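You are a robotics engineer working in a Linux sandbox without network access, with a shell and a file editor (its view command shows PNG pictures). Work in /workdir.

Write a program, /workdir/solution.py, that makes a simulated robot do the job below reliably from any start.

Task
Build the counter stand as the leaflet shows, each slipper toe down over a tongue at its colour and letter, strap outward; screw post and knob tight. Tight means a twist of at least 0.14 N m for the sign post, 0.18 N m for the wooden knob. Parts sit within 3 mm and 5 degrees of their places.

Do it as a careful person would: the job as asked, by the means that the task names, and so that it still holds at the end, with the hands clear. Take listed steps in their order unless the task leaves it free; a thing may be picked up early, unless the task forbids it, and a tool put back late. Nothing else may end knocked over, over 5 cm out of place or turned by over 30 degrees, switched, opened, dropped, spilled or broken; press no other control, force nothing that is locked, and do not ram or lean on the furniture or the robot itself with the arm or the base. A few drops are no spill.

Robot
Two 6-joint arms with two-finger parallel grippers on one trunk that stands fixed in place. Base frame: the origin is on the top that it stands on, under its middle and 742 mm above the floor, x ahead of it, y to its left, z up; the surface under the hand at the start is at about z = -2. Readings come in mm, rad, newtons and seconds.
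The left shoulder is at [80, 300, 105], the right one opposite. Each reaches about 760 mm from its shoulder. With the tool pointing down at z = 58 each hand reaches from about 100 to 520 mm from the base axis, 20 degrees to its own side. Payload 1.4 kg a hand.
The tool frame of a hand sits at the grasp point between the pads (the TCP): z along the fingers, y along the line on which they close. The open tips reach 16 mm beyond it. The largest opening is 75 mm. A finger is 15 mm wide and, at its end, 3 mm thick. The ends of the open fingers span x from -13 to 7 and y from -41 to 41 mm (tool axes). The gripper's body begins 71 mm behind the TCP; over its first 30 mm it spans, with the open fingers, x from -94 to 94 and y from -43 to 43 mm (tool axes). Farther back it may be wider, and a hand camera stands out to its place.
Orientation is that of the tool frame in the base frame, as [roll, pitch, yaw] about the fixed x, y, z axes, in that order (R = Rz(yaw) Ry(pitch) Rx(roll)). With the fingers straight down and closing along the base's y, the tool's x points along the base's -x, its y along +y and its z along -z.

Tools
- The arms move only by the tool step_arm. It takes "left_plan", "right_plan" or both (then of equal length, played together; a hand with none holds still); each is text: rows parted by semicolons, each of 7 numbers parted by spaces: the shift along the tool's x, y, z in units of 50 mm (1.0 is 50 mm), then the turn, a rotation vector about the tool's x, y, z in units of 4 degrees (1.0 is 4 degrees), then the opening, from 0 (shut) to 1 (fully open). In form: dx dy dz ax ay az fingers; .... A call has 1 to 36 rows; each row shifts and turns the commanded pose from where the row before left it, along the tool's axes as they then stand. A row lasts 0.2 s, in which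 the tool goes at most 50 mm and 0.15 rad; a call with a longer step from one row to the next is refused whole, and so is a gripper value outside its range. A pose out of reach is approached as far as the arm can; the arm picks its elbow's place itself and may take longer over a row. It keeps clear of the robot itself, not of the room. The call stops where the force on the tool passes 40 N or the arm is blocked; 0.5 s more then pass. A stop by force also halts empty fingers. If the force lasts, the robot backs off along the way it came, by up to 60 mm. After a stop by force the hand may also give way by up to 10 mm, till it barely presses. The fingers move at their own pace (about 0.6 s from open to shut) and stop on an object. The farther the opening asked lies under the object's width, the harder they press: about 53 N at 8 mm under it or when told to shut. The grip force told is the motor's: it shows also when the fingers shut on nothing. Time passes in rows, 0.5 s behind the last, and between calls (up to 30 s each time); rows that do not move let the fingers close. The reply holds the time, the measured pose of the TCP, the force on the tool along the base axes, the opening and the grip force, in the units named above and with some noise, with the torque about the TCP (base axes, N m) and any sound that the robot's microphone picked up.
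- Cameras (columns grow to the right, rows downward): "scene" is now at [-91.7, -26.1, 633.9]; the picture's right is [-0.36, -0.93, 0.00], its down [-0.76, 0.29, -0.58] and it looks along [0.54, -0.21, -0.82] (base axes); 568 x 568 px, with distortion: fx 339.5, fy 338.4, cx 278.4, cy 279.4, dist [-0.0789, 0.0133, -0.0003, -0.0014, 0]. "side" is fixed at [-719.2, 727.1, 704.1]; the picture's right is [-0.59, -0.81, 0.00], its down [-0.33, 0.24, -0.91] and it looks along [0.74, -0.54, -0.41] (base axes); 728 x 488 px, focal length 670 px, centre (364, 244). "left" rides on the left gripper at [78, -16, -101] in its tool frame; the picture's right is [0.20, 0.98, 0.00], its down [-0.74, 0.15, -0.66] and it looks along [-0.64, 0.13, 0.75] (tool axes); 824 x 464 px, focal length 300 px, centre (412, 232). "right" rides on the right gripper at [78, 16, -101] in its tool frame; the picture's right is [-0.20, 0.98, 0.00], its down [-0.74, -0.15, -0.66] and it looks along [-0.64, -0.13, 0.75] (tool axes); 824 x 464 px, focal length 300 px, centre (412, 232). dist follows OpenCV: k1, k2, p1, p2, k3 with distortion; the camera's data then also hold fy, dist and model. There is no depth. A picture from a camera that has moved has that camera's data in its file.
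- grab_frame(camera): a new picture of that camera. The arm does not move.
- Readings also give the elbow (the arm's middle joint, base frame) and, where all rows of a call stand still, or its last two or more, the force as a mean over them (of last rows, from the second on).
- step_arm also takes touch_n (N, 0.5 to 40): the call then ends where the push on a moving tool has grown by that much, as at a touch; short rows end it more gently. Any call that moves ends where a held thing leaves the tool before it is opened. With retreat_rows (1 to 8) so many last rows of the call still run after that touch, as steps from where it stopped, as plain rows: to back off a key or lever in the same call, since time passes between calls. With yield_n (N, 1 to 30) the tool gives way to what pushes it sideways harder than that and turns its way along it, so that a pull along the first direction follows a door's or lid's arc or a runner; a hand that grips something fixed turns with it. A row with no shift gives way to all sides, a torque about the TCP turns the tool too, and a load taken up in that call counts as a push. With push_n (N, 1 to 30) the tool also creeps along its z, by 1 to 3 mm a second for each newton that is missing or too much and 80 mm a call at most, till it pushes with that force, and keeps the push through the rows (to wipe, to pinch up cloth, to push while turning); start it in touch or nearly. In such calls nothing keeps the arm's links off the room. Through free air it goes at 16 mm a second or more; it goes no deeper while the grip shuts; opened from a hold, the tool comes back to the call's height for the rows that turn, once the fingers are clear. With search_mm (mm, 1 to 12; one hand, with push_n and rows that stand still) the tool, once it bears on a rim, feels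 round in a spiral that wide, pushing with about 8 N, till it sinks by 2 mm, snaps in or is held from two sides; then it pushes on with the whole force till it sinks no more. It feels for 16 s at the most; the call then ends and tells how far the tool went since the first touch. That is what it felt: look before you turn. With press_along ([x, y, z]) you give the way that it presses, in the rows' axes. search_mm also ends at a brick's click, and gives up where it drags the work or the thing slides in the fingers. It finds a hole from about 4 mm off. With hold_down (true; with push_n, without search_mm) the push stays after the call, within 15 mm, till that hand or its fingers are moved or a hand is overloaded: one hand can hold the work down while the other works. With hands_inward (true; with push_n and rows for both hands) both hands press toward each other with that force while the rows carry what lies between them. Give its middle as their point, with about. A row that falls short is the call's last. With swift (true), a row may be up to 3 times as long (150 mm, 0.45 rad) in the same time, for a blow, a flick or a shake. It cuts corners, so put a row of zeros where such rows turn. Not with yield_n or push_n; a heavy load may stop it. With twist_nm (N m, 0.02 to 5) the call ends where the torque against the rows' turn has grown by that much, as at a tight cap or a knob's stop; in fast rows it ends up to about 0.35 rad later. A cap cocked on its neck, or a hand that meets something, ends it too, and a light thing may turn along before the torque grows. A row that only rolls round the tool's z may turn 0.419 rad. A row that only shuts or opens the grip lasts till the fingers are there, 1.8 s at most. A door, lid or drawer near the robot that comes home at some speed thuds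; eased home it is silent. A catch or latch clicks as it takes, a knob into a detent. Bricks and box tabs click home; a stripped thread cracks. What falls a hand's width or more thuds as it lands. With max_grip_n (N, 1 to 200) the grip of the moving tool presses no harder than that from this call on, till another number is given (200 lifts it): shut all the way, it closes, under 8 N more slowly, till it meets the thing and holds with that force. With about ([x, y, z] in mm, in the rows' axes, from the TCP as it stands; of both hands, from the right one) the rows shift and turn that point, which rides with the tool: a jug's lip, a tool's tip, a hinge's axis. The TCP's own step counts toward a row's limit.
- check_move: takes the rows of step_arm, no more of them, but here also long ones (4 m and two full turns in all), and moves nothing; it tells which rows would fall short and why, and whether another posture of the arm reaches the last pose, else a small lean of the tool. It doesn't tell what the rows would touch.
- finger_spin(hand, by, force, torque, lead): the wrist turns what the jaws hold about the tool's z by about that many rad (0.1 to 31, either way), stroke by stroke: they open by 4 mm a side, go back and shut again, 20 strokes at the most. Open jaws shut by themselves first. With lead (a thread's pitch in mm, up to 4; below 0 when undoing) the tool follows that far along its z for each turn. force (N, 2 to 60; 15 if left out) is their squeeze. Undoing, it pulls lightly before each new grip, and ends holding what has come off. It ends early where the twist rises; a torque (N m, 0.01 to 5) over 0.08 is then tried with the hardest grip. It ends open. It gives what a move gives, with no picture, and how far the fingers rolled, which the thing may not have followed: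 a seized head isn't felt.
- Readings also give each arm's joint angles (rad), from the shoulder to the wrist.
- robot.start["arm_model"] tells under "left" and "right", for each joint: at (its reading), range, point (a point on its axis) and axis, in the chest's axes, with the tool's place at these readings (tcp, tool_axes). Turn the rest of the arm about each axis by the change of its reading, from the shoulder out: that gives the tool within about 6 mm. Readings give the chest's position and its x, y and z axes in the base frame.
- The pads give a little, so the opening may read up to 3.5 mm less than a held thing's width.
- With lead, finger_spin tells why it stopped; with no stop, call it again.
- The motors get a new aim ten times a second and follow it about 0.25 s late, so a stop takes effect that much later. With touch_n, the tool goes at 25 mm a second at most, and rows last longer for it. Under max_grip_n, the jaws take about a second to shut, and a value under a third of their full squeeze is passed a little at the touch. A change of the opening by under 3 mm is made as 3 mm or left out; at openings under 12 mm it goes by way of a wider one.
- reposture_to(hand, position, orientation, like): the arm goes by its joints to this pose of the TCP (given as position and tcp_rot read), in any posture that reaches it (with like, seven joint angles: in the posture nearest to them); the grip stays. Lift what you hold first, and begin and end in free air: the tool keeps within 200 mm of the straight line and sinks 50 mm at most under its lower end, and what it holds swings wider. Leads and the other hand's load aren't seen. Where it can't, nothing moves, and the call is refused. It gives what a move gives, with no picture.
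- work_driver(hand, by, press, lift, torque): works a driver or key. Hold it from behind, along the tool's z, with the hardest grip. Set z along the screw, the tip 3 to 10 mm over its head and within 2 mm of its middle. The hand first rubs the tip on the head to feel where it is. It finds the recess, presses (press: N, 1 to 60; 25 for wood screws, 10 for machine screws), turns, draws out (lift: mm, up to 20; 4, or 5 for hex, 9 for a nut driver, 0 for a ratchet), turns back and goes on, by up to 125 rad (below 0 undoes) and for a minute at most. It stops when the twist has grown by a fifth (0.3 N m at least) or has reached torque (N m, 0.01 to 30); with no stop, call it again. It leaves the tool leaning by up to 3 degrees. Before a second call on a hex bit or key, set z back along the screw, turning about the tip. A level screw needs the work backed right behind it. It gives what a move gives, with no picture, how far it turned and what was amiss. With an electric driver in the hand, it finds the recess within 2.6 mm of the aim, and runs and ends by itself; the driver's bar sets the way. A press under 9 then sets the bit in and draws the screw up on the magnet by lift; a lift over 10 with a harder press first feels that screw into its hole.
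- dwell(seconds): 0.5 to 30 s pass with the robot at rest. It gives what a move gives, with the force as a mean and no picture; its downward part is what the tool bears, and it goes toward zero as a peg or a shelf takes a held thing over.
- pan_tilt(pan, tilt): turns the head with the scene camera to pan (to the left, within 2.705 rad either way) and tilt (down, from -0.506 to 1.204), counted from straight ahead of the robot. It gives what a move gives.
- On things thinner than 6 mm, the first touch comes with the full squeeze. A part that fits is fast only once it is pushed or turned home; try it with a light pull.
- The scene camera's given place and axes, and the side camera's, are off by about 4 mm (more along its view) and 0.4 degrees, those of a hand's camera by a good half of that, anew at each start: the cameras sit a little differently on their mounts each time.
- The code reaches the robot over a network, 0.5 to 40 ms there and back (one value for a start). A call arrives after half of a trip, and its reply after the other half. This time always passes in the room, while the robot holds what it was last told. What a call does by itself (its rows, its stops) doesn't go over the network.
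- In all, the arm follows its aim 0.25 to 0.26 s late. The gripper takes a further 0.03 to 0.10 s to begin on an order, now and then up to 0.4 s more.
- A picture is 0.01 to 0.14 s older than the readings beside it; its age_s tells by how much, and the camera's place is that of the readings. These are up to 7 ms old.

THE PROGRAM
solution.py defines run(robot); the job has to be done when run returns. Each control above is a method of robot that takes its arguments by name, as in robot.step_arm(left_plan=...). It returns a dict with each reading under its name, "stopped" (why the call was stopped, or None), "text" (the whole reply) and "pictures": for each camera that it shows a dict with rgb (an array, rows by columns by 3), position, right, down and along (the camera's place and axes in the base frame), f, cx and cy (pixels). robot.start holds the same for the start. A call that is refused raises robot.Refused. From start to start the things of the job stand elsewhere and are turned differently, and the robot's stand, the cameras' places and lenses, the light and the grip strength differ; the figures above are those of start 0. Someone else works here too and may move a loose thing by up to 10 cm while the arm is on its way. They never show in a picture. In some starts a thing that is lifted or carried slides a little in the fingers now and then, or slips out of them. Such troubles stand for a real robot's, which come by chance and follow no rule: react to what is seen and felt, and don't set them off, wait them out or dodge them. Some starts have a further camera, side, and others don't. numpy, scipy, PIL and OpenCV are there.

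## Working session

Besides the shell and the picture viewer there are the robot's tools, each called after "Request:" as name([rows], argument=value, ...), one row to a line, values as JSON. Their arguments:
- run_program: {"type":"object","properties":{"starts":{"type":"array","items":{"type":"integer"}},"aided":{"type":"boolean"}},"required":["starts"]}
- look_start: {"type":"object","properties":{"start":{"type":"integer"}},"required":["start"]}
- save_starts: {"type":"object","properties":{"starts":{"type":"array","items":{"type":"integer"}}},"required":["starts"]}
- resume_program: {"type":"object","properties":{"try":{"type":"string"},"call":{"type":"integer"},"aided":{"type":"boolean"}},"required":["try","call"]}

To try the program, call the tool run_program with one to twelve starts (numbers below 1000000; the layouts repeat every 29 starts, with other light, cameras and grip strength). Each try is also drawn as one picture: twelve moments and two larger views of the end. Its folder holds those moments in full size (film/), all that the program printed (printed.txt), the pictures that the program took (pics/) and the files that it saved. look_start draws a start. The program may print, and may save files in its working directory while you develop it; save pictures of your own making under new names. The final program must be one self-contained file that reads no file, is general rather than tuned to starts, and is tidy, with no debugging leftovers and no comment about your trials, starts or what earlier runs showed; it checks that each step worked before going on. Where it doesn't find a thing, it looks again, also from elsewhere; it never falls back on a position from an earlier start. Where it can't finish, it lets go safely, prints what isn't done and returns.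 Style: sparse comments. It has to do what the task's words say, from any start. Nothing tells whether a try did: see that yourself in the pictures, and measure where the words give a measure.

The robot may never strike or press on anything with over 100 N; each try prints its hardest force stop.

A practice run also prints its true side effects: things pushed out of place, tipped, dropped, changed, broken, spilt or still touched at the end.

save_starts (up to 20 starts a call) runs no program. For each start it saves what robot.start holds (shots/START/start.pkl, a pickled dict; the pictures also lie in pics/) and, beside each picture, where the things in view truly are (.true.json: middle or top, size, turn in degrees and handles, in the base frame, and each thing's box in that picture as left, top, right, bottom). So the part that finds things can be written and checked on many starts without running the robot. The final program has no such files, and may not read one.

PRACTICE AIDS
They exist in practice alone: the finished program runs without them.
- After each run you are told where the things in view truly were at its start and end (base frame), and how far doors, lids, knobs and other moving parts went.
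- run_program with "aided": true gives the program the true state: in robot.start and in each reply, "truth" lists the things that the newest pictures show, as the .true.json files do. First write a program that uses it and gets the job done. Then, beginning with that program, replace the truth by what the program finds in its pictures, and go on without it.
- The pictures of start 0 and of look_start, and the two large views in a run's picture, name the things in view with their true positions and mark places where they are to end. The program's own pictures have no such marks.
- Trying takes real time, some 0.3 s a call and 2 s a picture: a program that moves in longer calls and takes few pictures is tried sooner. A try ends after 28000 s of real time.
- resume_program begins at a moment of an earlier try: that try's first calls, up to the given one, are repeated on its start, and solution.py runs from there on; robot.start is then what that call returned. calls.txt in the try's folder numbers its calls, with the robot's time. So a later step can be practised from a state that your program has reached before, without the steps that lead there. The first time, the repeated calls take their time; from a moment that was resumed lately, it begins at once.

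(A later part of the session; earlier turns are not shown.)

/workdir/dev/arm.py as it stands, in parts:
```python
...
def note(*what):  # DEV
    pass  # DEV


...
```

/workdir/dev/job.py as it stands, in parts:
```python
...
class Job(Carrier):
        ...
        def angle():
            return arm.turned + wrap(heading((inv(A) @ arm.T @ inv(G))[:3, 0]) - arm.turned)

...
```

Request:
run_program(starts=[308,306])

```text
start 308: the program ran to its end; ended at 1512 s after 841 calls; force stops 0; side effects: none; picture: runs/068_start308/film.png
truly, at the start (base frame, mm): stand base middle [375.0, 205.0, 12.0], turned -98.0 degrees; small orange right-foot slipper middle [368.0, -142.0, 16.0], turned 6.0 degrees; small orange left-foot slipper middle [492.0, 510.0, 16.0], turned -178.0 degrees; small purple right-foot slipper middle [136.0, 597.0, 16.0], turned 3.0 degrees; small purple left-foot slipper middle [578.0, -195.0, 16.0], turned 92.0 degrees; small teal right-foot slipper middle [258.0, -113.0, 16.0], turned 1.0 degrees; small teal left-foot slipper middle [398.0, 581.0, 16.0], turned -180.0 degrees; wooden tongue middle [196.0, 446.0, 58.0], turned -100.0 degrees; wooden tongue middle [229.0, 440.0, 58.0], turned -100.0 degrees; wooden tongue middle [269.0, 433.0, 58.0], turned -100.0 degrees; wooden tongue middle [314.0, 425.0, 58.0], turned -100.0 degrees; wooden tongue middle [354.0, 418.0, 58.0], turned -100.0 degrees; wooden tongue middle [387.0, 412.0, 58.0], turned -100.0 degrees; stand sign middle [276.0, 16.0, 17.0], turned -177.0 degrees; sign post middle [580.0, 118.0, 131.0], turned -128.0 degrees; wooden knob middle [131.0, 55.0, 6.0], turned -2.0 degrees
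truly, at the end (base frame, mm): stand base middle [375.0, 205.0, 12.0], turned -98.0 degrees; small orange right-foot slipper middle [301.0, 264.0, 98.0], turned 52.0 degrees; small orange left-foot slipper middle [306.0, 162.0, 100.0], turned 109.0 degrees; small purple right-foot slipper middle [365.0, 111.0, 98.0], turned 172.0 degrees; small purple left-foot slipper middle [447.0, 143.0, 98.0], turned -129.0 degrees; small teal right-foot slipper middle [459.0, 252.0, 97.0], turned -67.0 degrees; small teal left-foot slipper middle [392.0, 299.0, 98.0], turned -9.0 degrees; wooden tongue middle [303.0, 173.0, 60.0], turned -69.0 degrees; wooden tongue middle [308.0, 257.0, 59.0], turned -128.0 degrees; wooden tongue middle [453.0, 239.0, 60.0], turned -68.0 degrees; wooden tongue middle [441.0, 152.0, 59.0], turned -128.0 degrees; wooden tongue middle [363.0, 121.0, 59.0], turned 172.0 degrees; wooden tongue middle [388.0, 289.0, 59.0], turned 172.0 degrees; stand sign middle [376.0, 205.0, 235.0], turned -95.0 degrees; sign post middle [375.0, 205.0, 145.0], turned -122.0 degrees; wooden knob middle [114.0, 69.0, 6.0], turned -1.0 degrees

start 306: the program ran to its end; ended at 1420 s after 784 calls; force stops 0; side effects: none; picture: runs/068_start306/film.png
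truly, at the start (base frame, mm): stand base middle [390.0, -157.0, 12.0], turned -90.0 degrees; small orange right-foot slipper middle [377.0, -538.0, 16.0], turned -10.0 degrees; small orange left-foot slipper middle [499.0, 162.0, 16.0], turned 179.0 degrees; small purple right-foot slipper middle [252.0, 275.0, 16.0], turned -18.0 degrees; small purple left-foot slipper middle [509.0, -565.0, 16.0], turned -7.0 degrees; small teal right-foot slipper middle [192.0, -475.0, 16.0], turned 113.0 degrees; small teal left-foot slipper middle [387.0, 247.0, 16.0], turned 173.0 degrees; wooden tongue middle [213.0, 38.0, 58.0], turned -87.0 degrees; wooden tongue middle [247.0, 40.0, 58.0], turned -87.0 degrees; wooden tongue middle [287.0, 42.0, 58.0], turned -87.0 degrees; wooden tongue middle [333.0, 45.0, 58.0], turned -87.0 degrees; wooden tongue middle [373.0, 47.0, 58.0], turned -87.0 degrees; wooden tongue middle [407.0, 49.0, 58.0], turned -87.0 degrees; stand sign middle [624.0, -176.0, 17.0], turned 38.0 degrees; sign post middle [600.0, -348.0, 132.0], turned -59.0 degrees; wooden knob middle [213.0, -237.0, 6.0], turned -109.0 degrees
truly, at the end (base frame, mm): stand base middle [390.0, -157.0, 12.0], turned -90.0 degrees; small orange right-foot slipper middle [303.0, -117.0, 98.0], turned 61.0 degrees; small orange left-foot slipper middle [305.0, -200.0, 99.0], turned 120.0 degrees; small purple right-foot slipper middle [402.0, -252.0, 98.0], turned -179.0 degrees; small purple left-foot slipper middle [471.0, -206.0, 98.0], turned -121.0 degrees; small teal right-foot slipper middle [473.0, -111.0, 99.0], turned -60.0 degrees; small teal left-foot slipper middle [391.0, -62.0, 99.0], turned 0.0 degrees; wooden tongue middle [392.0, -242.0, 60.0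], turned -180.0 degrees; wooden tongue middle [463.0, -114.0, 59.0], turned -60.0 degrees; wooden tongue middle [463.0, -200.0, 59.0], turned -120.0 degrees; wooden tongue middle [390.0, -72.0, 59.0], turned -180.0 degrees; wooden tongue middle [316.0, -199.0, 59.0], turned -60.0 degrees; wooden tongue middle [316.0, -115.0, 59.0], turned -120.0 degrees; stand sign middle [390.0, -157.0, 235.0], turned 91.0 degrees; sign post middle [390.0, -157.0, 146.0], turned 13.0 degrees; wooden knob middle [213.0, -237.0, 6.0], turned -109.0 degrees
```

```bash
cd /workdir/dev; python3 final.py; cd ../runs; for d in 068_*; do echo $d; sed -n '/CHECKPOINT.*the sign/,$p' $d/log.txt | grep -E "sign off|  by|closed|EDGE|TROUBLE|END|Trace|Error" | cut -c1-150; done
```

```text
unused local squash {'G', 'share'}
unused local gripped {'G'}
unused local through {'aim'}
unused attrs set()
unused consts {'COLOR_RGB2HSV', 'INTER_LINEAR', 'INTER_NEAREST', 'BORDER_REPLICATE', 'TCP', 'MORPH_TOPHAT'}
3015 lines; longest 130 ; over 130: 0
068_start306
1282.3 closed 19.40 20 60.20 [2.4 1.1 -1.0] [0.3 0.3 1.2 0.2 -0.0 -0.0]
1318.5 sign off -61.05 0.00
1324.4   by right 0.50 20 [-40.0 0.0 34.0] [0.87 0.00 -0.50]
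1327.9 closed 19.40 20 60.10 [1.3 -0.0 -0.8] [1.2 -0.1 0.2 -0.0 -0.1 0.1]
1334.4 sign off -29.98 0.00
1340.5   by right 0.50 20 [0.0 0.0 34.0] [0.94 0.00 -0.34]
1344.3 closed 19.40 20 59.40 [1.3 0.2 -0.7] [1.5 0.4 -0.3 -0.1 0.2 0.4]
1349.8 sign off -15.29 0.28
1354.9   by left 1 20 [40.0 0.0 34.0] [-0.94 0.00 -0.34]
1367.2 closed 19.40 20 60.40 [0.2 -1.0 -1.4] [0.43 -0.74 -0.94 0.07 0.01 -0.41]
1373.6 sign off -0.16 0.33
1373.6 sign off -30.16 0.00
1381.1   by left 1 50 [40.0 0.0 25.0] [-0.97 -0.26 0.00]
1385.4 closed 49.00 50 60.20 [-0.5 -0.1 -1.4] [-1.0 -0.1 -1.1 0.0 -0.1 -0.2]
1392.3 sign off 0.11 0.00
1392.3 EDGE TEST None
1392.3 sign off 30.11 0.00
1400.1   by left 1 50 [40.0 0.0 25.0] [-0.87 -0.50 0.00]
1405.3 closed 49.00 50 60.50 [0.2 1.1 -1.7] [1.1 -0.4 0.1 0.2 0.1 -0.4]
1412.7 sign off 0.34 0.25
1412.7 EDGE TEST None
1420.1 END
068_start308
1348.0 closed 19.50 20 53.30 [2.1 0.6 -0.4] [2.2 1.2 1.3 -0.3 0.4 -0.0]
1407.8 sign off -90.97 0.00
1412.5   by left 0.50 20 [0.0 0.0 34.0] [0.94 0.00 -0.34]
1417.1 closed 19.50 20 53.00 [1.2 1.4 -0.8] [3.0 -1.2 1.5 0.2 0.5 0.1]
1423.3 sign off -49.11 3.58
1438.9   by right 1 20 [-40.0 0.0 34.0] [0.98 0.00 -0.17]
1444.1 closed 19.20 20 53.20 [0.3 -0.3 -2.2] [0.03 -0.19 0.03 0.11 0.15 0.12]
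1451.9 sign off 4.34 0.00
1454.8   by right 1 20 [-40.0 0.0 34.0] [0.94 0.00 -0.34]
1458.5 closed 19.20 20 52.70 [-0.5 0.5 -1.5] [-0.4 -0.1 -1.5 -0.1 0.0 -0.0]
1463.5 sign off 0.61 0.54
1463.5 sign off -29.39 0.00
1479.1   by left 1 50 [-40.0 0.0 25.0] [-0.00 -1.00 0.00]
1485.2 closed 49.60 50 52.80 [2.0 4.7 -3.2] [0.1 1.1 -0.9 -0.1 -0.1 0.1]
1491.6 sign off -1.54 1.63
1491.6 EDGE TEST None
1491.6 sign off 28.46 0.00
1494.4   by left 1 50 [-40.0 0.0 25.0] [-0.00 -1.00 0.00]
1498.7 closed 49.30 50 52.90 [0.22 -0.01 -0.98] [-0.23 -0.45 -0.85 -0.14 -0.03 0.04]
1505.0 sign off 0.99 0.40
1505.0 EDGE TEST None
1511.6 END
```

```bash
cd /workdir; tail -12 solution.py; grep -c "note(\|DEV\|truth" solution.py; python3 -m py_compile solution.py && echo ok; mkdir -p dev/bak069; cd dev; cp geo.py kin.py plan.py vis.py models.py parts.py see.py arm.py scout.py carry.py job.py ../solution.py bak069/
```

```text
                    self.put_down(arm.held)
                arm.park()


def run(robot):
    job, reason = Job(Rig(robot)), None
    for name, step, arguments in job.steps():
        reason = reason or job.attempt(step, arguments)
        if reason:
            print("Not done:", name)
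    job.clear_hands()
    print("Stopped: " + reason if reason else "The stand is built.")
0
ok
```

Request:
run_program(starts=[312,313,314,315,316,317,318,319,320,321,322,323])

```text
start 312: the program ran to its end; ended at 2120 s after 1082 calls; force stops 0; side effects: none; picture: runs/069_start312/film.png
truly, at the start (base frame, mm): stand base middle [303.0, 133.0, 16.0], turned -82.0 degrees; small orange right-foot slipper middle [349.0, -294.0, 20.0], turned 3.0 degrees; small orange left-foot slipper middle [384.0, 479.0, 20.0], turned -169.0 degrees; small purple right-foot slipper middle [114.0, 534.0, 20.0], turned -118.0 degrees; small purple left-foot slipper middle [573.0, -242.0, 20.0], turned 60.0 degrees; small teal right-foot slipper middle [166.0, -164.0, 20.0], turned -23.0 degrees; small teal left-foot slipper middle [263.0, 482.0, 20.0], turned -178.0 degrees; wooden tongue middle [162.0, 318.0, 63.0], turned -84.0 degrees; wooden tongue middle [196.0, 322.0, 63.0], turned -84.0 degrees; wooden tongue middle [236.0, 327.0, 63.0], turned -84.0 degrees; wooden tongue middle [281.0, 332.0, 63.0], turned -84.0 degrees; wooden tongue middle [321.0, 336.0, 63.0], turned -84.0 degrees; wooden tongue middle [355.0, 340.0, 63.0], turned -84.0 degrees; stand sign middle [518.0, 148.0, 21.0], turned 24.0 degrees; sign post middle [547.0, 1.0, 136.0], turned -117.0 degrees; wooden knob middle [344.0, -145.0, 10.0], turned -27.0 degrees
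truly, at the end (base frame, mm): stand base middle [303.0, 133.0, 16.0], turned -82.0 degrees; small orange right-foot slipper middle [214.0, 168.0, 103.0], turned 68.0 degrees; small orange left-foot slipper middle [227.0, 75.0, 104.0], turned 128.0 degrees; small purple right-foot slipper middle [317.0, 39.0, 103.0], turned -171.0 degrees; small purple left-foot slipper middle [391.0, 97.0, 103.0], turned -112.0 degrees; small teal right-foot slipper middle [378.0, 191.0, 103.0], turned -52.0 degrees; small teal left-foot slipper middle [290.0, 227.0, 103.0], turned 8.0 degrees; wooden tongue middle [314.0, 49.0, 64.0], turned -172.0 degrees; wooden tongue middle [237.0, 80.0, 64.0], turned -52.0 degrees; wooden tongue middle [224.0, 164.0, 64.0], turned 68.0 degrees; wooden tongue middle [381.0, 101.0, 64.0], turned -112.0 degrees; wooden tongue middle [369.0, 186.0, 64.0], turned -52.0 degrees; wooden tongue middle [291.0, 217.0, 64.0], turned -172.0 degrees; stand sign middle [303.0, 133.0, 240.0], turned 98.0 degrees; sign post middle [303.0, 133.0, 150.0], turned -38.0 degrees; wooden knob middle [303.0, 133.0, 279.0], turned -19.0 degrees
Setback: the post is not in the hand as expected
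The stand is built.

start 313: the program ran to its end; ended at 1974 s after 1005 calls; force stops 0; side effects: none; picture: runs/069_start313/film.png
truly, at the start (base frame, mm): stand base middle [368.0, 265.0, 19.0], turned 90.0 degrees; small orange right-foot slipper middle [361.0, -62.0, 23.0], turned 16.0 degrees; small orange left-foot slipper middle [444.0, 635.0, 23.0], turned 175.0 degrees; small purple right-foot slipper middle [67.0, 586.0, 23.0], turned -92.0 degrees; small purple left-foot slipper middle [474.0, -212.0, 23.0], turned -80.0 degrees; small teal right-foot slipper middle [103.0, -113.0, 23.0], turned -178.0 degrees; small teal left-foot slipper middle [255.0, 603.0, 23.0], turned 175.0 degrees; wooden tongue middle [144.0, 437.0, 65.0], turned -87.0 degrees; wooden tongue middle [178.0, 438.0, 65.0], turned -87.0 degrees; wooden tongue middle [218.0, 440.0, 65.0], turned -87.0 degrees; wooden tongue middle [264.0, 443.0, 65.0], turned -87.0 degrees; wooden tongue middle [304.0, 445.0, 65.0], turned -87.0 degrees; wooden tongue middle [338.0, 446.0, 65.0], turned -87.0 degrees; stand sign middle [141.0, 121.0, 24.0], turned -72.0 degrees; sign post middle [572.0, 81.0, 139.0], turned -110.0 degrees; wooden knob middle [484.0, 97.0, 13.0], turned -149.0 degrees
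truly, at the end (base frame, mm): stand base middle [368.0, 265.0, 19.0], turned 90.0 degrees; small orange right-foot slipper middle [452.0, 222.0, 106.0], turned -118.0 degrees; small orange left-foot slipper middle [450.0, 311.0, 105.0], turned -61.0 degrees; small purple right-foot slipper middle [368.0, 360.0, 106.0], turned 0.0 degrees; small purple left-foot slipper middle [287.0, 314.0, 105.0], turned 59.0 degrees; small teal right-foot slipper middle [287.0, 215.0, 106.0], turned 121.0 degrees; small teal left-foot slipper middle [365.0, 170.0, 105.0], turned 180.0 degrees; wooden tongue middle [294.0, 307.0, 66.0], turned -120.0 degrees; wooden tongue middle [295.0, 222.0, 66.0], turned -60.0 degrees; wooden tongue middle [442.0, 224.0, 67.0], turned -120.0 degrees; wooden tongue middle [441.0, 308.0, 66.0], turned -60.0 degrees; wooden tongue middle [367.0, 350.0, 66.0], turned -180.0 degrees; wooden tongue middle [368.0, 180.0, 66.0], turned -180.0 degrees; stand sign middle [368.0, 266.0, 242.0], turned 92.0 degrees; sign post middle [368.0, 265.0, 153.0], turned -50.0 degrees; wooden knob middle [368.0, 265.0, 281.0], turned -142.0 degrees
The stand is built.

start 314: the program ran to its end; ended at 2007 s after 1010 calls; force stops 0; side effects: none; picture: runs/069_start314/film.png
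truly, at the start (base frame, mm): stand base middle [393.0, 236.0, 16.0], turned -91.0 degrees; small orange right-foot slipper middle [336.0, -199.0, 20.0], turned -27.0 degrees; small orange left-foot slipper middle [496.0, 606.0, 20.0], turned -174.0 degrees; small purple right-foot slipper middle [124.0, 505.0, 20.0], turned 24.0 degrees; small purple left-foot slipper middle [568.0, -156.0, 20.0], turned 65.0 degrees; small teal right-foot slipper middle [219.0, -149.0, 20.0], turned -6.0 degrees; small teal left-foot slipper middle [285.0, 585.0, 20.0], turned 171.0 degrees; wooden tongue middle [248.0, 453.0, 62.0], turned -101.0 degrees; wooden tongue middle [281.0, 446.0, 62.0], turned -101.0 degrees; wooden tongue middle [320.0, 438.0, 62.0], turned -101.0 degrees; wooden tongue middle [365.0, 429.0, 62.0], turned -101.0 degrees; wooden tongue middle [405.0, 422.0, 62.0], turned -101.0 degrees; wooden tongue middle [438.0, 415.0, 62.0], turned -101.0 degrees; stand sign middle [175.0, 216.0, 21.0], turned -144.0 degrees; sign post middle [616.0, 116.0, 135.0], turned -92.0 degrees; wooden knob middle [238.0, -5.0, 10.0], turned 63.0 degrees
truly, at the end (base frame, mm): stand base middle [393.0, 236.0, 16.0], turned -91.0 degrees; small orange right-foot slipper middle [312.0, 286.0, 102.0], turned 59.0 degrees; small orange left-foot slipper middle [307.0, 195.0, 103.0], turned 119.0 degrees; small purple right-foot slipper middle [397.0, 142.0, 102.0], turned -180.0 degrees; small purple left-foot slipper middle [474.0, 188.0, 102.0], turned -121.0 degrees; small teal right-foot slipper middle [477.0, 279.0, 102.0], turned -62.0 degrees; small teal left-foot slipper middle [395.0, 331.0, 102.0], turned -2.0 degrees; wooden tongue middle [465.0, 192.0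, 63.0], turned -121.0 degrees; wooden tongue middle [395.0, 321.0, 63.0], turned 179.0 degrees; wooden tongue middle [467.0, 276.0, 63.0], turned -61.0 degrees; wooden tongue middle [391.0, 152.0, 63.0], turned 179.0 degrees; wooden tongue middle [320.0, 281.0, 63.0], turned -121.0 degrees; wooden tongue middle [319.0, 195.0, 63.0], turned -61.0 degrees; stand sign middle [392.0, 236.0, 239.0], turned -90.0 degrees; sign post middle [393.0, 236.0, 149.0], turned -61.0 degrees; wooden knob middle [393.0, 236.0, 278.0], turned 109.0 degrees
The stand is built.

start 315: the program ran to its end; ended at 1934 s after 992 calls; force stops 0; side effects: none; picture: runs/069_start315/film.png
truly, at the start (base frame, mm): stand base middle [374.0, 160.0, 11.0], turned -89.0 degrees; small orange right-foot slipper middle [362.0, -156.0, 15.0], turned -1.0 degrees; small orange left-foot slipper middle [405.0, 552.0, 15.0], turned -170.0 degrees; small purple right-foot slipper middle [72.0, 539.0, 15.0], turned -32.0 degrees; small purple left-foot slipper middle [532.0, -212.0, 15.0], turned 122.0 degrees; small teal right-foot slipper middle [241.0, -238.0, 15.0], turned 11.0 degrees; small teal left-foot slipper middle [274.0, 562.0, 15.0], turned -141.0 degrees; wooden tongue middle [178.0, 335.0, 57.0], turned -73.0 degrees; wooden tongue middle [211.0, 345.0, 57.0], turned -73.0 degrees; wooden tongue middle [249.0, 356.0, 57.0], turned -73.0 degrees; wooden tongue middle [293.0, 369.0, 57.0], turned -73.0 degrees; wooden tongue middle [331.0, 380.0, 57.0], turned -73.0 degrees; wooden tongue middle [364.0, 390.0, 57.0], turned -73.0 degrees; stand sign middle [165.0, 109.0, 16.0], turned 110.0 degrees; sign post middle [452.0, -78.0, 130.0], turned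 -56.0 degrees; wooden knob middle [233.0, -98.0, 5.0], turned -125.0 degrees
truly, at the end (base frame, mm): stand base middle [374.0, 160.0, 11.0], turned -89.0 degrees; small orange right-foot slipper middle [290.0, 205.0, 97.0], turned 63.0 degrees; small orange left-foot slipper middle [291.0, 115.0, 97.0], turned 120.0 degrees; small purple right-foot slipper middle [378.0, 66.0, 97.0], turned -178.0 degrees; small purple left-foot slipper middle [456.0, 114.0, 97.0], turned -118.0 degrees; small teal right-foot slipper middle [452.0, 213.0, 97.0], turned -58.0 degrees; small teal left-foot slipper middle [378.0, 255.0, 97.0], turned 1.0 degrees; wooden tongue middle [301.0, 117.0, 58.0], turned -59.0 degrees; wooden tongue middle [299.0, 200.0, 58.0], turned -119.0 degrees; wooden tongue middle [372.0, 245.0, 58.0], turned 1.0 degrees; wooden tongue middle [448.0, 120.0, 58.0], turned -119.0 degrees; wooden tongue middle [446.0, 205.0, 58.0], turned -59.0 degrees; wooden tongue middle [376.0, 76.0, 58.0], turned -179.0 degrees; stand sign middle [374.0, 160.0, 234.0], turned -88.0 degrees; sign post middle [374.0, 160.0, 145.0], turned 5.0 degrees; wooden knob middle [374.0, 160.0, 273.0], turned -27.0 degrees
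The stand is built.

start 316: the program ran to its end; ended at 1926 s after 979 calls; force stops 0; side effects: none; picture: runs/069_start316/film.png
truly, at the start (base frame, mm): stand base middle [344.0, -181.0, 18.0], turned -104.0 degrees; small orange right-foot slipper middle [380.0, -563.0, 22.0], turned 0.0 degrees; small orange left-foot slipper middle [453.0, 214.0, 22.0], turned 176.0 degrees; small purple right-foot slipper middle [208.0, 178.0, 22.0], turned 4.0 degrees; small purple left-foot slipper middle [551.0, -552.0, 22.0], turned 162.0 degrees; small teal right-foot slipper middle [204.0, -550.0, 22.0], turned 38.0 degrees; small teal left-foot slipper middle [339.0, 166.0, 22.0], turned 174.0 degrees; wooden tongue middle [261.0, 22.0, 64.0], turned -88.0 degrees; wooden tongue middle [295.0, 24.0, 64.0], turned -88.0 degrees; wooden tongue middle [335.0, 25.0, 64.0], turned -88.0 degrees; wooden tongue middle [381.0, 27.0, 64.0], turned -88.0 degrees; wooden tongue middle [421.0, 29.0, 64.0], turned -88.0 degrees; wooden tongue middle [455.0, 30.0, 64.0], turned -88.0 degrees; stand sign middle [442.0, -391.0, 23.0], turned -21.0 degrees; sign post middle [553.0, -403.0, 137.0], turned -95.0 degrees; wooden knob middle [177.0, -416.0, 12.0], turned 115.0 degrees
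truly, at the end (base frame, mm): stand base middle [344.0, -181.0, 18.0], turned -104.0 degrees; small orange right-foot slipper middle [273.0, -118.0, 104.0], turned 46.0 degrees; small orange left-foot slipper middle [251.0, -201.0, 104.0], turned 104.0 degrees; small purple right-foot slipper middle [321.0, -273.0, 104.0], turned 165.0 degrees; small purple left-foot slipper middle [410.0, -250.0, 105.0], turned -134.0 degrees; small teal right-foot slipper middle [434.0, -153.0, 104.0], turned -74.0 degrees; small teal left-foot slipper middle [369.0, -89.0, 104.0], turned -15.0 degrees; wooden tongue middle [365.0, -99.0, 65.0], turned -14.0 degrees; wooden tongue middle [322.0, -263.0, 65.0], turned 166.0 degrees; wooden tongue middle [425.0, -157.0, 65.0], turned -74.0 degrees; wooden tongue middle [404.0, -241.0, 65.0], turned -134.0 degrees; wooden tongue middle [283.0, -122.0, 65.0], turned -134.0 degrees; wooden tongue middle [262.0, -203.0, 65.0], turned -74.0 degrees; stand sign middle [345.0, -180.0, 241.0], turned 76.0 degrees; sign post middle [344.0, -181.0, 152.0], turned -5.0 degrees; wooden knob middle [344.0, -181.0, 280.0], turned -96.0 degrees
The stand is built.

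start 317: the program ran to its end; ended at 2095 s after 1070 calls; force stops 0; side effects: none; picture: runs/069_start317/film.png
truly, at the start (base frame, mm): stand base middle [287.0, 230.0, 19.0], turned 4.0 degrees; small orange right-foot slipper middle [333.0, -131.0, 23.0], turned -1.0 degrees; small orange left-foot slipper middle [412.0, 599.0, 23.0], turned -179.0 degrees; small purple right-foot slipper middle [123.0, 579.0, 23.0], turned 63.0 degrees; small purple left-foot slipper middle [484.0, -36.0, 23.0], turned -41.0 degrees; small teal right-foot slipper middle [163.0, -101.0, 23.0], turned -76.0 degrees; small teal left-foot slipper middle [314.0, 580.0, 23.0], turned -177.0 degrees; wooden tongue middle [163.0, 431.0, 66.0], turned -87.0 degrees; wooden tongue middle [197.0, 432.0, 66.0], turned -87.0 degrees; wooden tongue middle [237.0, 435.0, 66.0], turned -87.0 degrees; wooden tongue middle [283.0, 437.0, 66.0], turned -87.0 degrees; wooden tongue middle [323.0, 439.0, 66.0], turned -87.0 degrees; wooden tongue middle [357.0, 441.0, 66.0], turned -87.0 degrees; stand sign middle [562.0, 280.0, 24.0], turned 152.0 degrees; sign post middle [479.0, 183.0, 139.0], turned -87.0 degrees; wooden knob middle [92.0, 31.0, 13.0], turned -179.0 degrees
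truly, at the end (base frame, mm): stand base middle [287.0, 230.0, 19.0], turned 4.0 degrees; small orange right-foot slipper middle [248.0, 143.0, 106.0], turned 154.0 degrees; small orange left-foot slipper middle [334.0, 147.0, 105.0], turned -147.0 degrees; small purple right-foot slipper middle [381.0, 242.0, 105.0], turned -86.0 degrees; small purple left-foot slipper middle [331.0, 314.0, 106.0], turned -26.0 degrees; small teal right-foot slipper middle [233.0, 307.0, 105.0], turned 34.0 degrees; small teal left-foot slipper middle [192.0, 224.0, 106.0], turned 94.0 degrees; wooden tongue middle [203.0, 224.0, 67.0], turned -86.0 degrees; wooden tongue middle [239.0, 300.0, 67.0], turned -146.0 degrees; wooden tongue middle [372.0, 236.0, 67.0], turned -86.0 degrees; wooden tongue middle [334.0, 159.0, 67.0], turned -146.0 degrees; wooden tongue middle [250.0, 154.0, 67.0], turned 154.0 degrees; wooden tongue middle [325.0, 306.0, 67.0], turned -26.0 degrees; stand sign middle [287.0, 230.0, 242.0], turned -175.0 degrees; sign post middle [287.0, 230.0, 153.0], turned 3.0 degrees; wooden knob middle [287.0, 230.0, 281.0], turned -22.0 degrees
The stand is built.

start 318: the program ran to its end; ended at 2132 s after 1110 calls; force stops 0; side effects: none; picture: runs/069_start318/film.png
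truly, at the start (base frame, mm): stand base middle [366.0, 133.0, 12.0], turned 81.0 degrees; small orange right-foot slipper middle [325.0, -279.0, 16.0], turned -5.0 degrees; small orange left-foot slipper middle [455.0, 488.0, 16.0], turned 170.0 degrees; small purple right-foot slipper middle [86.0, 461.0, 16.0], turned -57.0 degrees; small purple left-foot slipper middle [561.0, -254.0, 16.0], turned -72.0 degrees; small teal right-foot slipper middle [223.0, -219.0, 16.0], turned 5.0 degrees; small teal left-foot slipper middle [247.0, 523.0, 16.0], turned 167.0 degrees; wooden tongue middle [281.0, 360.0, 58.0], turned -95.0 degrees; wooden tongue middle [315.0, 357.0, 58.0], turned -95.0 degrees; wooden tongue middle [354.0, 353.0, 58.0], turned -95.0 degrees; wooden tongue middle [400.0, 349.0, 58.0], turned -95.0 degrees; wooden tongue middle [440.0, 345.0, 58.0], turned -95.0 degrees; wooden tongue middle [474.0, 342.0, 58.0], turned -95.0 degrees; stand sign middle [120.0, 134.0, 17.0], turned -79.0 degrees; sign post middle [366.0, -91.0, 132.0], turned -104.0 degrees; wooden knob middle [56.0, -99.0, 6.0], turned 10.0 degrees
truly, at the end (base frame, mm): stand base middle [366.0, 134.0, 12.0], turned 81.0 degrees; small orange right-foot slipper middle [437.0, 71.0, 98.0], turned -127.0 degrees; small orange left-foot slipper middle [455.0, 166.0, 99.0], turned -69.0 degrees; small purple right-foot slipper middle [377.0, 227.0, 100.0], turned -9.0 degrees; small purple left-foot slipper middle [295.0, 197.0, 98.0], turned 51.0 degrees; small teal right-foot slipper middle [278.0, 95.0, 99.0], turned 111.0 degrees; small teal left-foot slipper middle [352.0, 40.0, 98.0], turned 170.0 degrees; wooden tongue middle [287.0, 102.0, 59.0], turned -69.0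 degrees; wooden tongue middle [300.0, 187.0, 59.0], turned -129.0 degrees; wooden tongue middle [445.0, 164.0, 59.0], turned -69.0 degrees; wooden tongue middle [432.0, 81.0, 59.0], turned -129.0 degrees; wooden tongue middle [352.0, 50.0, 59.0], turned 171.0 degrees; wooden tongue middle [379.0, 217.0, 59.0], turned 171.0 degrees; stand sign middle [365.0, 133.0, 235.0], turned 81.0 degrees; sign post middle [366.0, 134.0, 146.0], turned -33.0 degrees; wooden knob middle [366.0, 134.0, 274.0], turned -146.0 degrees
Setback: the post does not go onto its pin
The stand is built.

start 319: the program ran to its end; ended at 2213 s after 1138 calls; force stops 0; side effects: none; picture: runs/069_start319/film.png
truly, at the start (base frame, mm): stand base middle [394.0, -194.0, 16.0], turned -82.0 degrees; small orange right-foot slipper middle [388.0, -584.0, 20.0], turned -14.0 degrees; small orange left-foot slipper middle [428.0, 163.0, 20.0], turned -172.0 degrees; small purple right-foot slipper middle [150.0, 161.0, 20.0], turned 86.0 degrees; small purple left-foot slipper middle [573.0, -595.0, 20.0], turned 173.0 degrees; small teal right-foot slipper middle [220.0, -543.0, 20.0], turned -2.0 degrees; small teal left-foot slipper middle [297.0, 160.0, 20.0], turned 177.0 degrees; wooden tongue middle [272.0, 7.0, 63.0], turned -93.0 degrees; wooden tongue middle [306.0, 5.0, 63.0], turned -93.0 degrees; wooden tongue middle [346.0, 2.0, 63.0], turned -93.0 degrees; wooden tongue middle [392.0, 0.0, 63.0], turned -93.0 degrees; wooden tongue middle [432.0, -3.0, 63.0], turned -93.0 degrees; wooden tongue middle [466.0, -5.0, 63.0], turned -93.0 degrees; stand sign middle [202.0, -306.0, 21.0], turned -88.0 degrees; sign post middle [516.0, -383.0,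 136.0], turned -85.0 degrees; wooden knob middle [323.0, -389.0, 10.0], turned 174.0 degrees
truly, at the end (base frame, mm): stand base middle [394.0, -194.0, 16.0], turned -82.0 degrees; small orange right-foot slipper middle [305.0, -161.0, 103.0], turned 71.0 degrees; small orange left-foot slipper middle [318.0, -250.0, 103.0], turned 127.0 degrees; small purple right-foot slipper middle [408.0, -288.0, 103.0], turned -172.0 degrees; small purple left-foot slipper middle [478.0, -239.0, 102.0], turned -110.0 degrees; small teal right-foot slipper middle [468.0, -135.0, 103.0], turned -51.0 degrees; small teal left-foot slipper middle [387.0, -99.0, 102.0], turned 8.0 degrees; wooden tongue middle [472.0, -227.0, 64.0], turned -112.0 degrees; wooden tongue middle [460.0, -142.0, 64.0], turned -52.0 degrees; wooden tongue middle [406.0, -278.0, 64.0], turned -172.0 degrees; wooden tongue middle [382.0, -110.0, 64.0], turned -172.0 degrees; wooden tongue middle [327.0, -246.0, 64.0], turned -52.0 degrees; wooden tongue middle [315.0, -163.0, 64.0], turned -112.0 degrees; stand sign middle [394.0, -194.0, 240.0], turned -79.0 degrees; sign post middle [394.0, -194.0, 150.0], turned -18.0 degrees; wooden knob middle [394.0, -194.0, 279.0], turned -175.0 degrees
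The slipper at purple L still leans.
The stand is built.

start 320: the program ran to its end; ended at 1849 s after 918 calls; force stops 0; side effects: none; picture: runs/069_start320/film.png
truly, at the start (base frame, mm): stand base middle [402.0, 194.0, 15.0], turned 11.0 degrees; small orange right-foot slipper middle [387.0, -178.0, 19.0], turned -23.0 degrees; small orange left-foot slipper middle [394.0, 549.0, 19.0], turned 179.0 degrees; small purple right-foot slipper middle [42.0, 567.0, 19.0], turned -154.0 degrees; small purple left-foot slipper middle [590.0, -61.0, 19.0], turned 14.0 degrees; small teal right-foot slipper middle [231.0, -197.0, 19.0], turned -21.0 degrees; small teal left-foot slipper middle [234.0, 571.0, 19.0], turned -175.0 degrees; wooden tongue middle [135.0, 380.0, 62.0], turned -89.0 degrees; wooden tongue middle [169.0, 381.0, 62.0], turned -89.0 degrees; wooden tongue middle [209.0, 381.0, 62.0], turned -89.0 degrees; wooden tongue middle [255.0, 382.0, 62.0], turned -89.0 degrees; wooden tongue middle [295.0, 383.0, 62.0], turned -89.0 degrees; wooden tongue middle [329.0, 384.0, 62.0], turned -89.0 degrees; stand sign middle [156.0, 1.0, 20.0], turned 61.0 degrees; sign post middle [449.0, -10.0, 135.0], turned -81.0 degrees; wooden knob middle [159.0, 97.0, 9.0], turned 61.0 degrees
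truly, at the end (base frame, mm): stand base middle [403.0, 194.0, 15.0], turned 11.0 degrees; small orange right-foot slipper middle [374.0, 104.0, 101.0], turned 163.0 degrees; small orange left-foot slipper middle [462.0, 120.0, 101.0], turned -140.0 degrees; small purple right-foot slipper middle [495.0, 216.0, 102.0], turned -78.0 degrees; small purple left-foot slipper middle [435.0, 283.0, 102.0], turned -20.0 degrees; small teal right-foot slipper middle [337.0, 264.0, 102.0], turned 41.0 degrees; small teal left-foot slipper middle [309.0, 181.0, 101.0], turned 101.0 degrees; wooden tongue middle [319.0, 178.0, 63.0], turned -79.0 degrees; wooden tongue middle [347.0, 258.0, 63.0], turned -139.0 degrees; wooden tongue middle [458.0, 130.0, 63.0], turned -139.0 degrees; wooden tongue middle [486.0, 211.0, 63.0], turned -79.0 degrees; wooden tongue middle [376.0, 114.0, 63.0], turned 161.0 degrees; wooden tongue middle [430.0, 274.0, 63.0], turned 161.0 degrees; stand sign middle [402.0, 194.0, 238.0], turned -169.0 degrees; sign post middle [403.0, 194.0, 149.0], turned -42.0 degrees; wooden knob middle [403.0, 194.0, 277.0], turned 147.0 degrees
The stand is built.

start 321: the program ran to its end; ended at 2132 s after 1092 calls; force stops 0; side effects: none; picture: runs/069_start321/film.png
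truly, at the start (base frame, mm): stand base middle [406.0, -135.0, 15.0], turned -87.0 degrees; small orange right-foot slipper middle [540.0, -382.0, 19.0], turned 4.0 degrees; small orange left-foot slipper middle [450.0, 229.0, 19.0], turned -169.0 degrees; small purple right-foot slipper middle [265.0, 215.0, 19.0], turned -176.0 degrees; small purple left-foot slipper middle [491.0, -584.0, 19.0], turned 124.0 degrees; small teal right-foot slipper middle [326.0, -597.0, 19.0], turned -173.0 degrees; small teal left-foot slipper middle [361.0, 216.0, 19.0], turned -173.0 degrees; wooden tongue middle [196.0, 70.0, 61.0], turned -95.0 degrees; wooden tongue middle [230.0, 68.0, 61.0], turned -95.0 degrees; wooden tongue middle [270.0, 64.0, 61.0], turned -95.0 degrees; wooden tongue middle [316.0, 61.0, 61.0], turned -95.0 degrees; wooden tongue middle [356.0, 57.0, 61.0], turned -95.0 degrees; wooden tongue middle [390.0, 55.0, 61.0], turned -95.0 degrees; stand sign middle [129.0, -178.0, 20.0], turned 100.0 degrees; sign post middle [648.0, -261.0, 135.0], turned -114.0 degrees; wooden knob middle [207.0, -378.0, 9.0], turned -111.0 degrees
truly, at the end (base frame, mm): stand base middle [406.0, -136.0, 15.0], turned -87.0 degrees; small orange right-foot slipper middle [320.0, -95.0, 102.0], turned 63.0 degrees; small orange left-foot slipper middle [325.0, -184.0, 101.0], turned 122.0 degrees; small purple right-foot slipper middle [417.0, -230.0, 101.0], turned -176.0 degrees; small purple left-foot slipper middle [491.0, -178.0, 101.0], turned -115.0 degrees; small teal right-foot slipper middle [482.0, -79.0, 101.0], turned -55.0 degrees; small teal left-foot slipper middle [403.0, -41.0, 101.0], turned 2.0 degrees; wooden tongue middle [412.0, -220.0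, 62.0], turned -177.0 degrees; wooden tongue middle [402.0, -51.0, 62.0], turned -177.0 degrees; wooden tongue middle [477.0, -89.0, 62.0], turned -57.0 degrees; wooden tongue middle [482.0, -173.0, 62.0], turned -117.0 degrees; wooden tongue middle [335.0, -181.0, 62.0], turned -57.0 degrees; wooden tongue middle [331.0, -97.0, 62.0], turned -117.0 degrees; stand sign middle [406.0, -136.0, 238.0], turned 92.0 degrees; sign post middle [406.0, -136.0, 149.0], turned -36.0 degrees; wooden knob middle [406.0, -136.0, 277.0], turned -94.0 degrees
The stand is built.

start 322: the program ran to its end; ended at 1807 s after 924 calls; force stops 0; side effects: none; picture: runs/069_start322/film.png
truly, at the start (base frame, mm): stand base middle [366.0, -195.0, 14.0], turned 89.0 degrees; small orange right-foot slipper middle [363.0, -592.0, 18.0], turned 13.0 degrees; small orange left-foot slipper middle [423.0, 191.0, 18.0], turned -173.0 degrees; small purple right-foot slipper middle [177.0, 185.0, 18.0], turned 176.0 degrees; small purple left-foot slipper middle [581.0, -572.0, 18.0], turned 176.0 degrees; small teal right-foot slipper middle [116.0, -543.0, 18.0], turned -122.0 degrees; small teal left-foot slipper middle [311.0, 170.0, 18.0], turned -163.0 degrees; wooden tongue middle [151.0, -21.0, 60.0], turned -79.0 degrees; wooden tongue middle [184.0, -14.0, 60.0], turned -79.0 degrees; wooden tongue middle [223.0, -6.0, 60.0], turned -79.0 degrees; wooden tongue middle [268.0, 3.0, 60.0], turned -79.0 degrees; wooden tongue middle [308.0, 11.0, 60.0], turned -79.0 degrees; wooden tongue middle [341.0, 18.0, 60.0], turned -79.0 degrees; stand sign middle [343.0, -424.0, 19.0], turned -25.0 degrees; sign post middle [479.0, -396.0, 133.0],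 turned -80.0 degrees; wooden knob middle [554.0, -371.0, 8.0], turned 130.0 degrees
truly, at the end (base frame, mm): stand base middle [366.0, -195.0, 14.0], turned 89.0 degrees; small orange right-foot slipper middle [448.0, -242.0, 100.0], turned -120.0 degrees; small orange left-foot slipper middle [451.0, -152.0, 100.0], turned -63.0 degrees; small purple right-foot slipper middle [366.0, -100.0, 100.0], turned -2.0 degrees; small purple left-foot slipper middle [287.0, -143.0, 100.0], turned 58.0 degrees; small teal right-foot slipper middle [284.0, -243.0, 100.0], turned 119.0 degrees; small teal left-foot slipper middle [364.0, -289.0, 100.0], turned 178.0 degrees; wooden tongue middle [368.0, -110.0, 61.0], turned 179.0 degrees; wooden tongue middle [364.0, -279.0, 61.0], turned 179.0 degrees; wooden tongue middle [439.0, -239.0, 61.0], turned -121.0 degrees; wooden tongue middle [441.0, -154.0, 61.0], turned -61.0 degrees; wooden tongue middle [292.0, -236.0, 61.0], turned -61.0 degrees; wooden tongue middle [294.0, -150.0, 61.0], turned -121.0 degrees; stand sign middle [366.0, -195.0, 237.0], turned 88.0 degrees; sign post middle [366.0, -195.0, 147.0], turned 10.0 degrees; wooden knob middle [366.0, -195.0, 276.0], turned 153.0 degrees
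The stand is built.

start 323: the program ran to its end; ended at 1988 s after 1046 calls; force stops 0; side effects: none; picture: runs/069_start323/film.png
truly, at the start (base frame, mm): stand base middle [360.0, -126.0, 12.0], turned -92.0 degrees; small orange right-foot slipper middle [369.0, -488.0, 16.0], turned -166.0 degrees; small orange left-foot slipper middle [479.0, 260.0, 16.0], turned -179.0 degrees; small purple right-foot slipper middle [260.0, 289.0, 16.0], turned -146.0 degrees; small purple left-foot slipper middle [550.0, -400.0, 16.0], turned -45.0 degrees; small teal right-foot slipper middle [199.0, -435.0, 16.0], turned -92.0 degrees; small teal left-foot slipper middle [387.0, 245.0, 16.0], turned 176.0 degrees; wooden tongue middle [265.0, 78.0, 59.0], turned -87.0 degrees; wooden tongue middle [299.0, 80.0, 59.0], turned -87.0 degrees; wooden tongue middle [339.0, 82.0, 59.0], turned -87.0 degrees; wooden tongue middle [385.0, 84.0, 59.0], turned -87.0 degrees; wooden tongue middle [425.0, 86.0, 59.0], turned -87.0 degrees; wooden tongue middle [459.0, 88.0, 59.0], turned -87.0 degrees; stand sign middle [162.0, -142.0, 17.0], turned -37.0 degrees; sign post middle [593.0, -221.0, 132.0], turned -122.0 degrees; wooden knob middle [390.0, -292.0, 6.0], turned 161.0 degrees
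truly, at the end (base frame, mm): stand base middle [360.0, -126.0, 12.0], turned -92.0 degrees; small orange right-foot slipper middle [279.0, -77.0, 100.0], turned 58.0 degrees; small orange left-foot slipper middle [275.0, -170.0, 100.0], turned 118.0 degrees; small purple right-foot slipper middle [362.0, -221.0, 100.0], turned 178.0 degrees; small purple left-foot slipper middle [438.0, -180.0, 98.0], turned -123.0 degrees; small teal right-foot slipper middle [445.0, -84.0, 99.0], turned -62.0 degrees; small teal left-foot slipper middle [366.0, -32.0, 98.0], turned -2.0 degrees; wooden tongue middle [435.0, -86.0, 60.0], turned -62.0 degrees; wooden tongue middle [432.0, -171.0, 60.0], turned -122.0 degrees; wooden tongue middle [363.0, -41.0, 60.0], turned 178.0 degrees; wooden tongue middle [358.0, -211.0, 60.0], turned -2.0 degrees; wooden tongue middle [288.0, -81.0, 60.0], turned -122.0 degrees; wooden tongue middle [286.0, -166.0, 60.0], turned -62.0 degrees; stand sign middle [361.0, -126.0, 236.0], turned 89.0 degrees; sign post middle [360.0, -126.0, 146.0], turned -64.0 degrees; wooden knob middle [360.0, -126.0, 275.0], turned 149.0 degrees
The stand is built.
```

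```bash
cd /workdir; cat > dev/w3.py <<'E'
import numpy as np
D={312:((303,133,-82),[(214,168),(227,75),(317,39),(391,97),(378,191),(290,227)],[(314,49),(237,80),(224,164),(381,101),(369,186),(291,217)],98),
313:((368,265,90),[(452,222),(450,311),(368,360),(287,314),(287,215),(365,170)],[(294,307),(295,222),(442,224),(441,308),(367,350),(368,180)],92),
314:((393,236,-91),[(312,286),(307,195),(397,142),(474,188),(477,279),(395,331)],[(465,192),(395,321),(467,276),(391,152),(320,281),(319,195)],-90),
315:((374,160,-89),[(290,205),(291,115),(378,66),(456,114),(452,213),(378,255)],[(301,117),(299,200),(372,245),(448,120),(446,205),(376,76)],-88),
316:((344,-181,-104),[(273,-118),(251,-201),(321,-273),(410,-250),(434,-153),(369,-89)],[(365,-99),(322,-263),(425,-157),(404,-241),(283,-122),(262,-203)],76),
317:((287,230,4),[(248,143),(334,147),(381,242),(331,314),(233,307),(192,224)],[(203,224),(239,300),(372,236),(334,159),(250,154),(325,306)],-175),
318:((366,134,81),[(437,71),(455,166),(377,227),(295,197),(278,95),(352,40)],[(287,102),(300,187),(445,164),(432,81),(352,50),(379,217)],81),
319:((394,-194,-82),[(305,-161),(318,-250),(408,-288),(478,-239),(468,-135),(387,-99)],[(472,-227),(460,-142),(406,-278),(382,-110),(327,-246),(315,-163)],-79),
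320:((403,194,11),[(374,104),(462,120),(495,216),(435,283),(337,264),(309,181)],[(319,178),(347,258),(458,130),(486,211),(376,114),(430,274)],-169),
321:((406,-136,-87),[(320,-95),(325,-184),(417,-230),(491,-178),(482,-79),(403,-41)],[(412,-220),(402,-51),(477,-89),(482,-173),(335,-181),(331,-97)],92),
322:((366,-195,89),[(448,-242),(451,-152),(366,-100),(287,-143),(284,-243),(364,-289)],[(368,-110),(364,-279),(439,-239),(441,-154),(292,-236),(294,-150)],88),
323:((360,-126,-92),[(279,-77),(275,-170),(362,-221),(438,-180),(445,-84),(366,-32)],[(435,-86),(432,-171),(363,-41),(358,-211),(288,-81),(286,-166)],89)}
for s,((x,y,a),S,T,g) in D.items():
    z=lambda p:complex(p[0]-x,p[1]-y)*np.exp(-1j*np.radians(a))
    sl=[z(p)*np.exp(-1j*np.radians(60*k)) for p,k in zip(S,(4,5,0,1,2,3))]
    to=[z(p)*np.exp(-1j*np.pi/3*round(np.angle(z(p))*3/np.pi))-82 for p in T]
    print(s,'r %.1f-%.1f'%(min(c.real for c in sl),max(c.real for c in sl)),'side',[round(c.imag,1) for c in sl],'tongue mean %.1f max %.1f'%(np.mean(np.abs(to)),max(np.abs(to))),'sign',(g-a+90)%180-90)
E
python3 dev/w3.py | sed 's/np.float64//g'
```

```text
312 r 94.8-95.6 side [(0.9), (-1.1), (0.8), (-0.4), (-0.5), (-0.2)] tongue mean 2.8 max 3.0 sign 0
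313 r 94.0-95.1 side [(4.8), (-1.2), (0.0), (-1.9), (2.8), (-3.0)] tongue mean 3.0 max 3.2 sign 2
314 r 93.9-95.2 side [(-1.1), (-5.8), (5.6), (0.6), (-3.1), (-0.3)] tongue mean 2.7 max 3.9 sign 1
315 r 94.0-95.3 side [(1.4), (-4.2), (2.4), (-0.5), (5.3), (-5.7)] tongue mean 2.8 max 3.3 sign 1
316 r 94.2-95.4 side [(4.0), (-6.4), (-0.1), (-3.8), (2.1), (-2.0)] tongue mean 3.0 max 3.3 sign 0
317 r 94.0-95.3 side [(3.1), (-7.4), (5.4), (-2.7), (1.7), (-0.6)] tongue mean 2.9 max 3.2 sign 1
318 r 93.6-96.1 side [(-4.3), (-2.0), (3.7), (-4.3), (4.9), (0.9)] tongue mean 2.8 max 3.6 sign 0
319 r 94.4-95.0 side [(2.7), (-2.7), (0.8), (-10.3), (0.9), (-6.3)] tongue mean 2.8 max 3.0 sign 3
320 r 94.5-96.1 side [(1.9), (-4.0), (4.0), (-1.3), (3.9), (-5.2)] tongue mean 2.8 max 3.5 sign 0
321 r 94.1-95.2 side [(2.5), (-3.9), (6.1), (1.2), (6.4), (-2.0)] tongue mean 2.8 max 3.2 sign -1
322 r 94.0-95.2 side [(1.9), (-3.6), (1.7), (-3.9), (2.2), (-0.4)] tongue mean 3.0 max 3.5 sign -1
323 r 94.2-95.7 side [(1.4), (-1.1), (5.3), (-4.5), (-2.8), (-2.7)] tongue mean 2.9 max 3.2 sign 1
```

View /workdir/runs/069_start319/film.png

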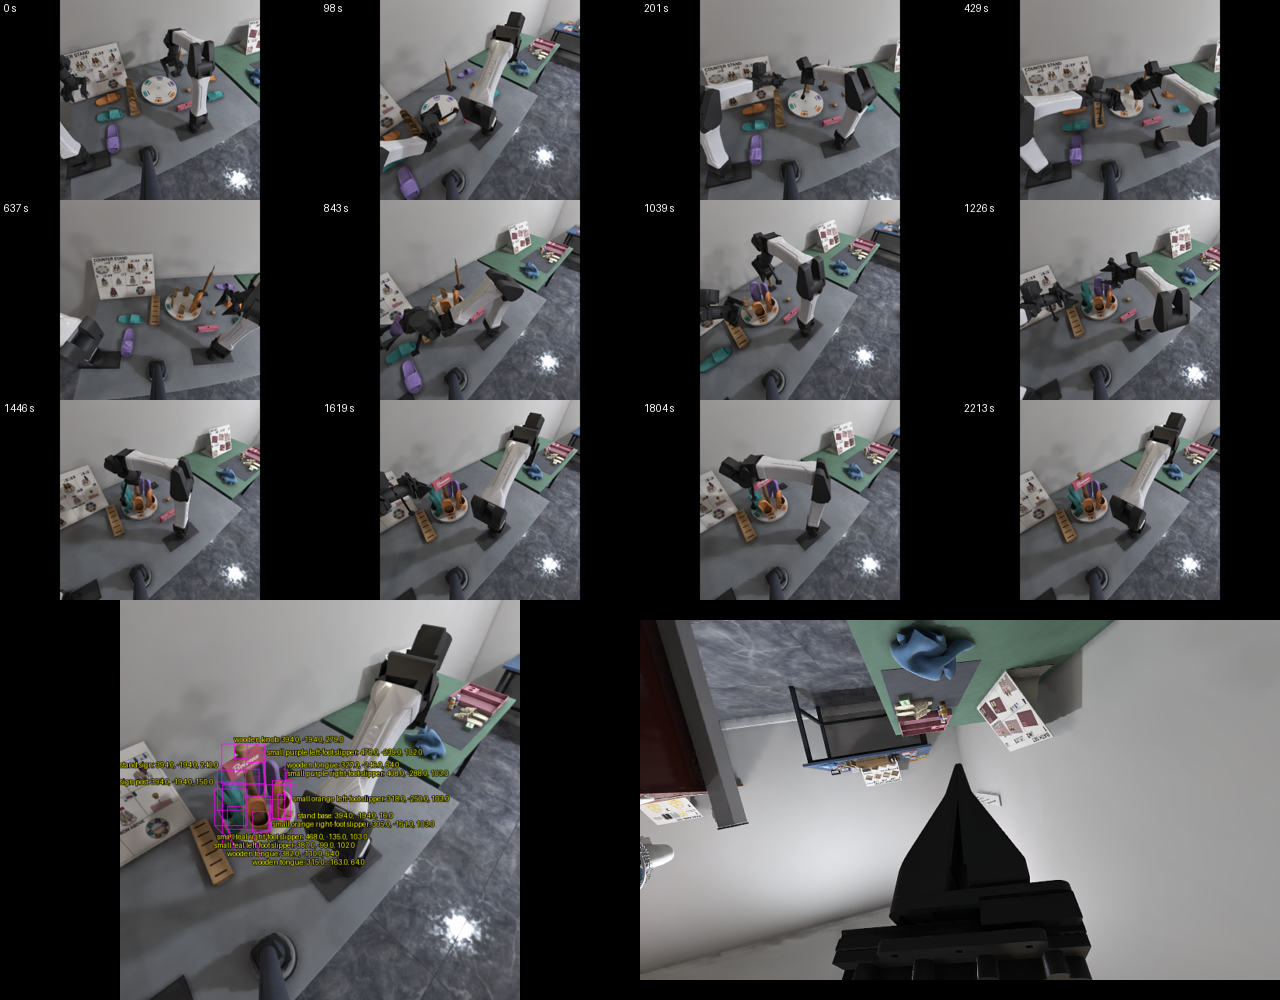

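```bash
cd /workdir; cmp solution.py runs/069_start323/solution.py && echo same; grep -nE "open\(|pickle|truth|imwrite|np\.load" solution.py; grep -n "^import\|^from\|print(" solution.py; grep -niE "#.*(start [0-9]|trial|earlier run|debug|tried)" solution.py
```

```text
same
2:import re
3:from contextlib import suppress
4:from itertools import product
6:import cv2
7:import numpy as np
8:from scipy import ndimage
9:from scipy.spatial import ConvexHull
10:from scipy.spatial.transform import Rotation as Rot
2681:            print("The slipper at %s %s still leans." % PLACES[k])
2994:                print("Setback:", reason)
3012:            print("Not done:", name)
3014:    print("Stopped: " + reason if reason else "The stand is built.")
```

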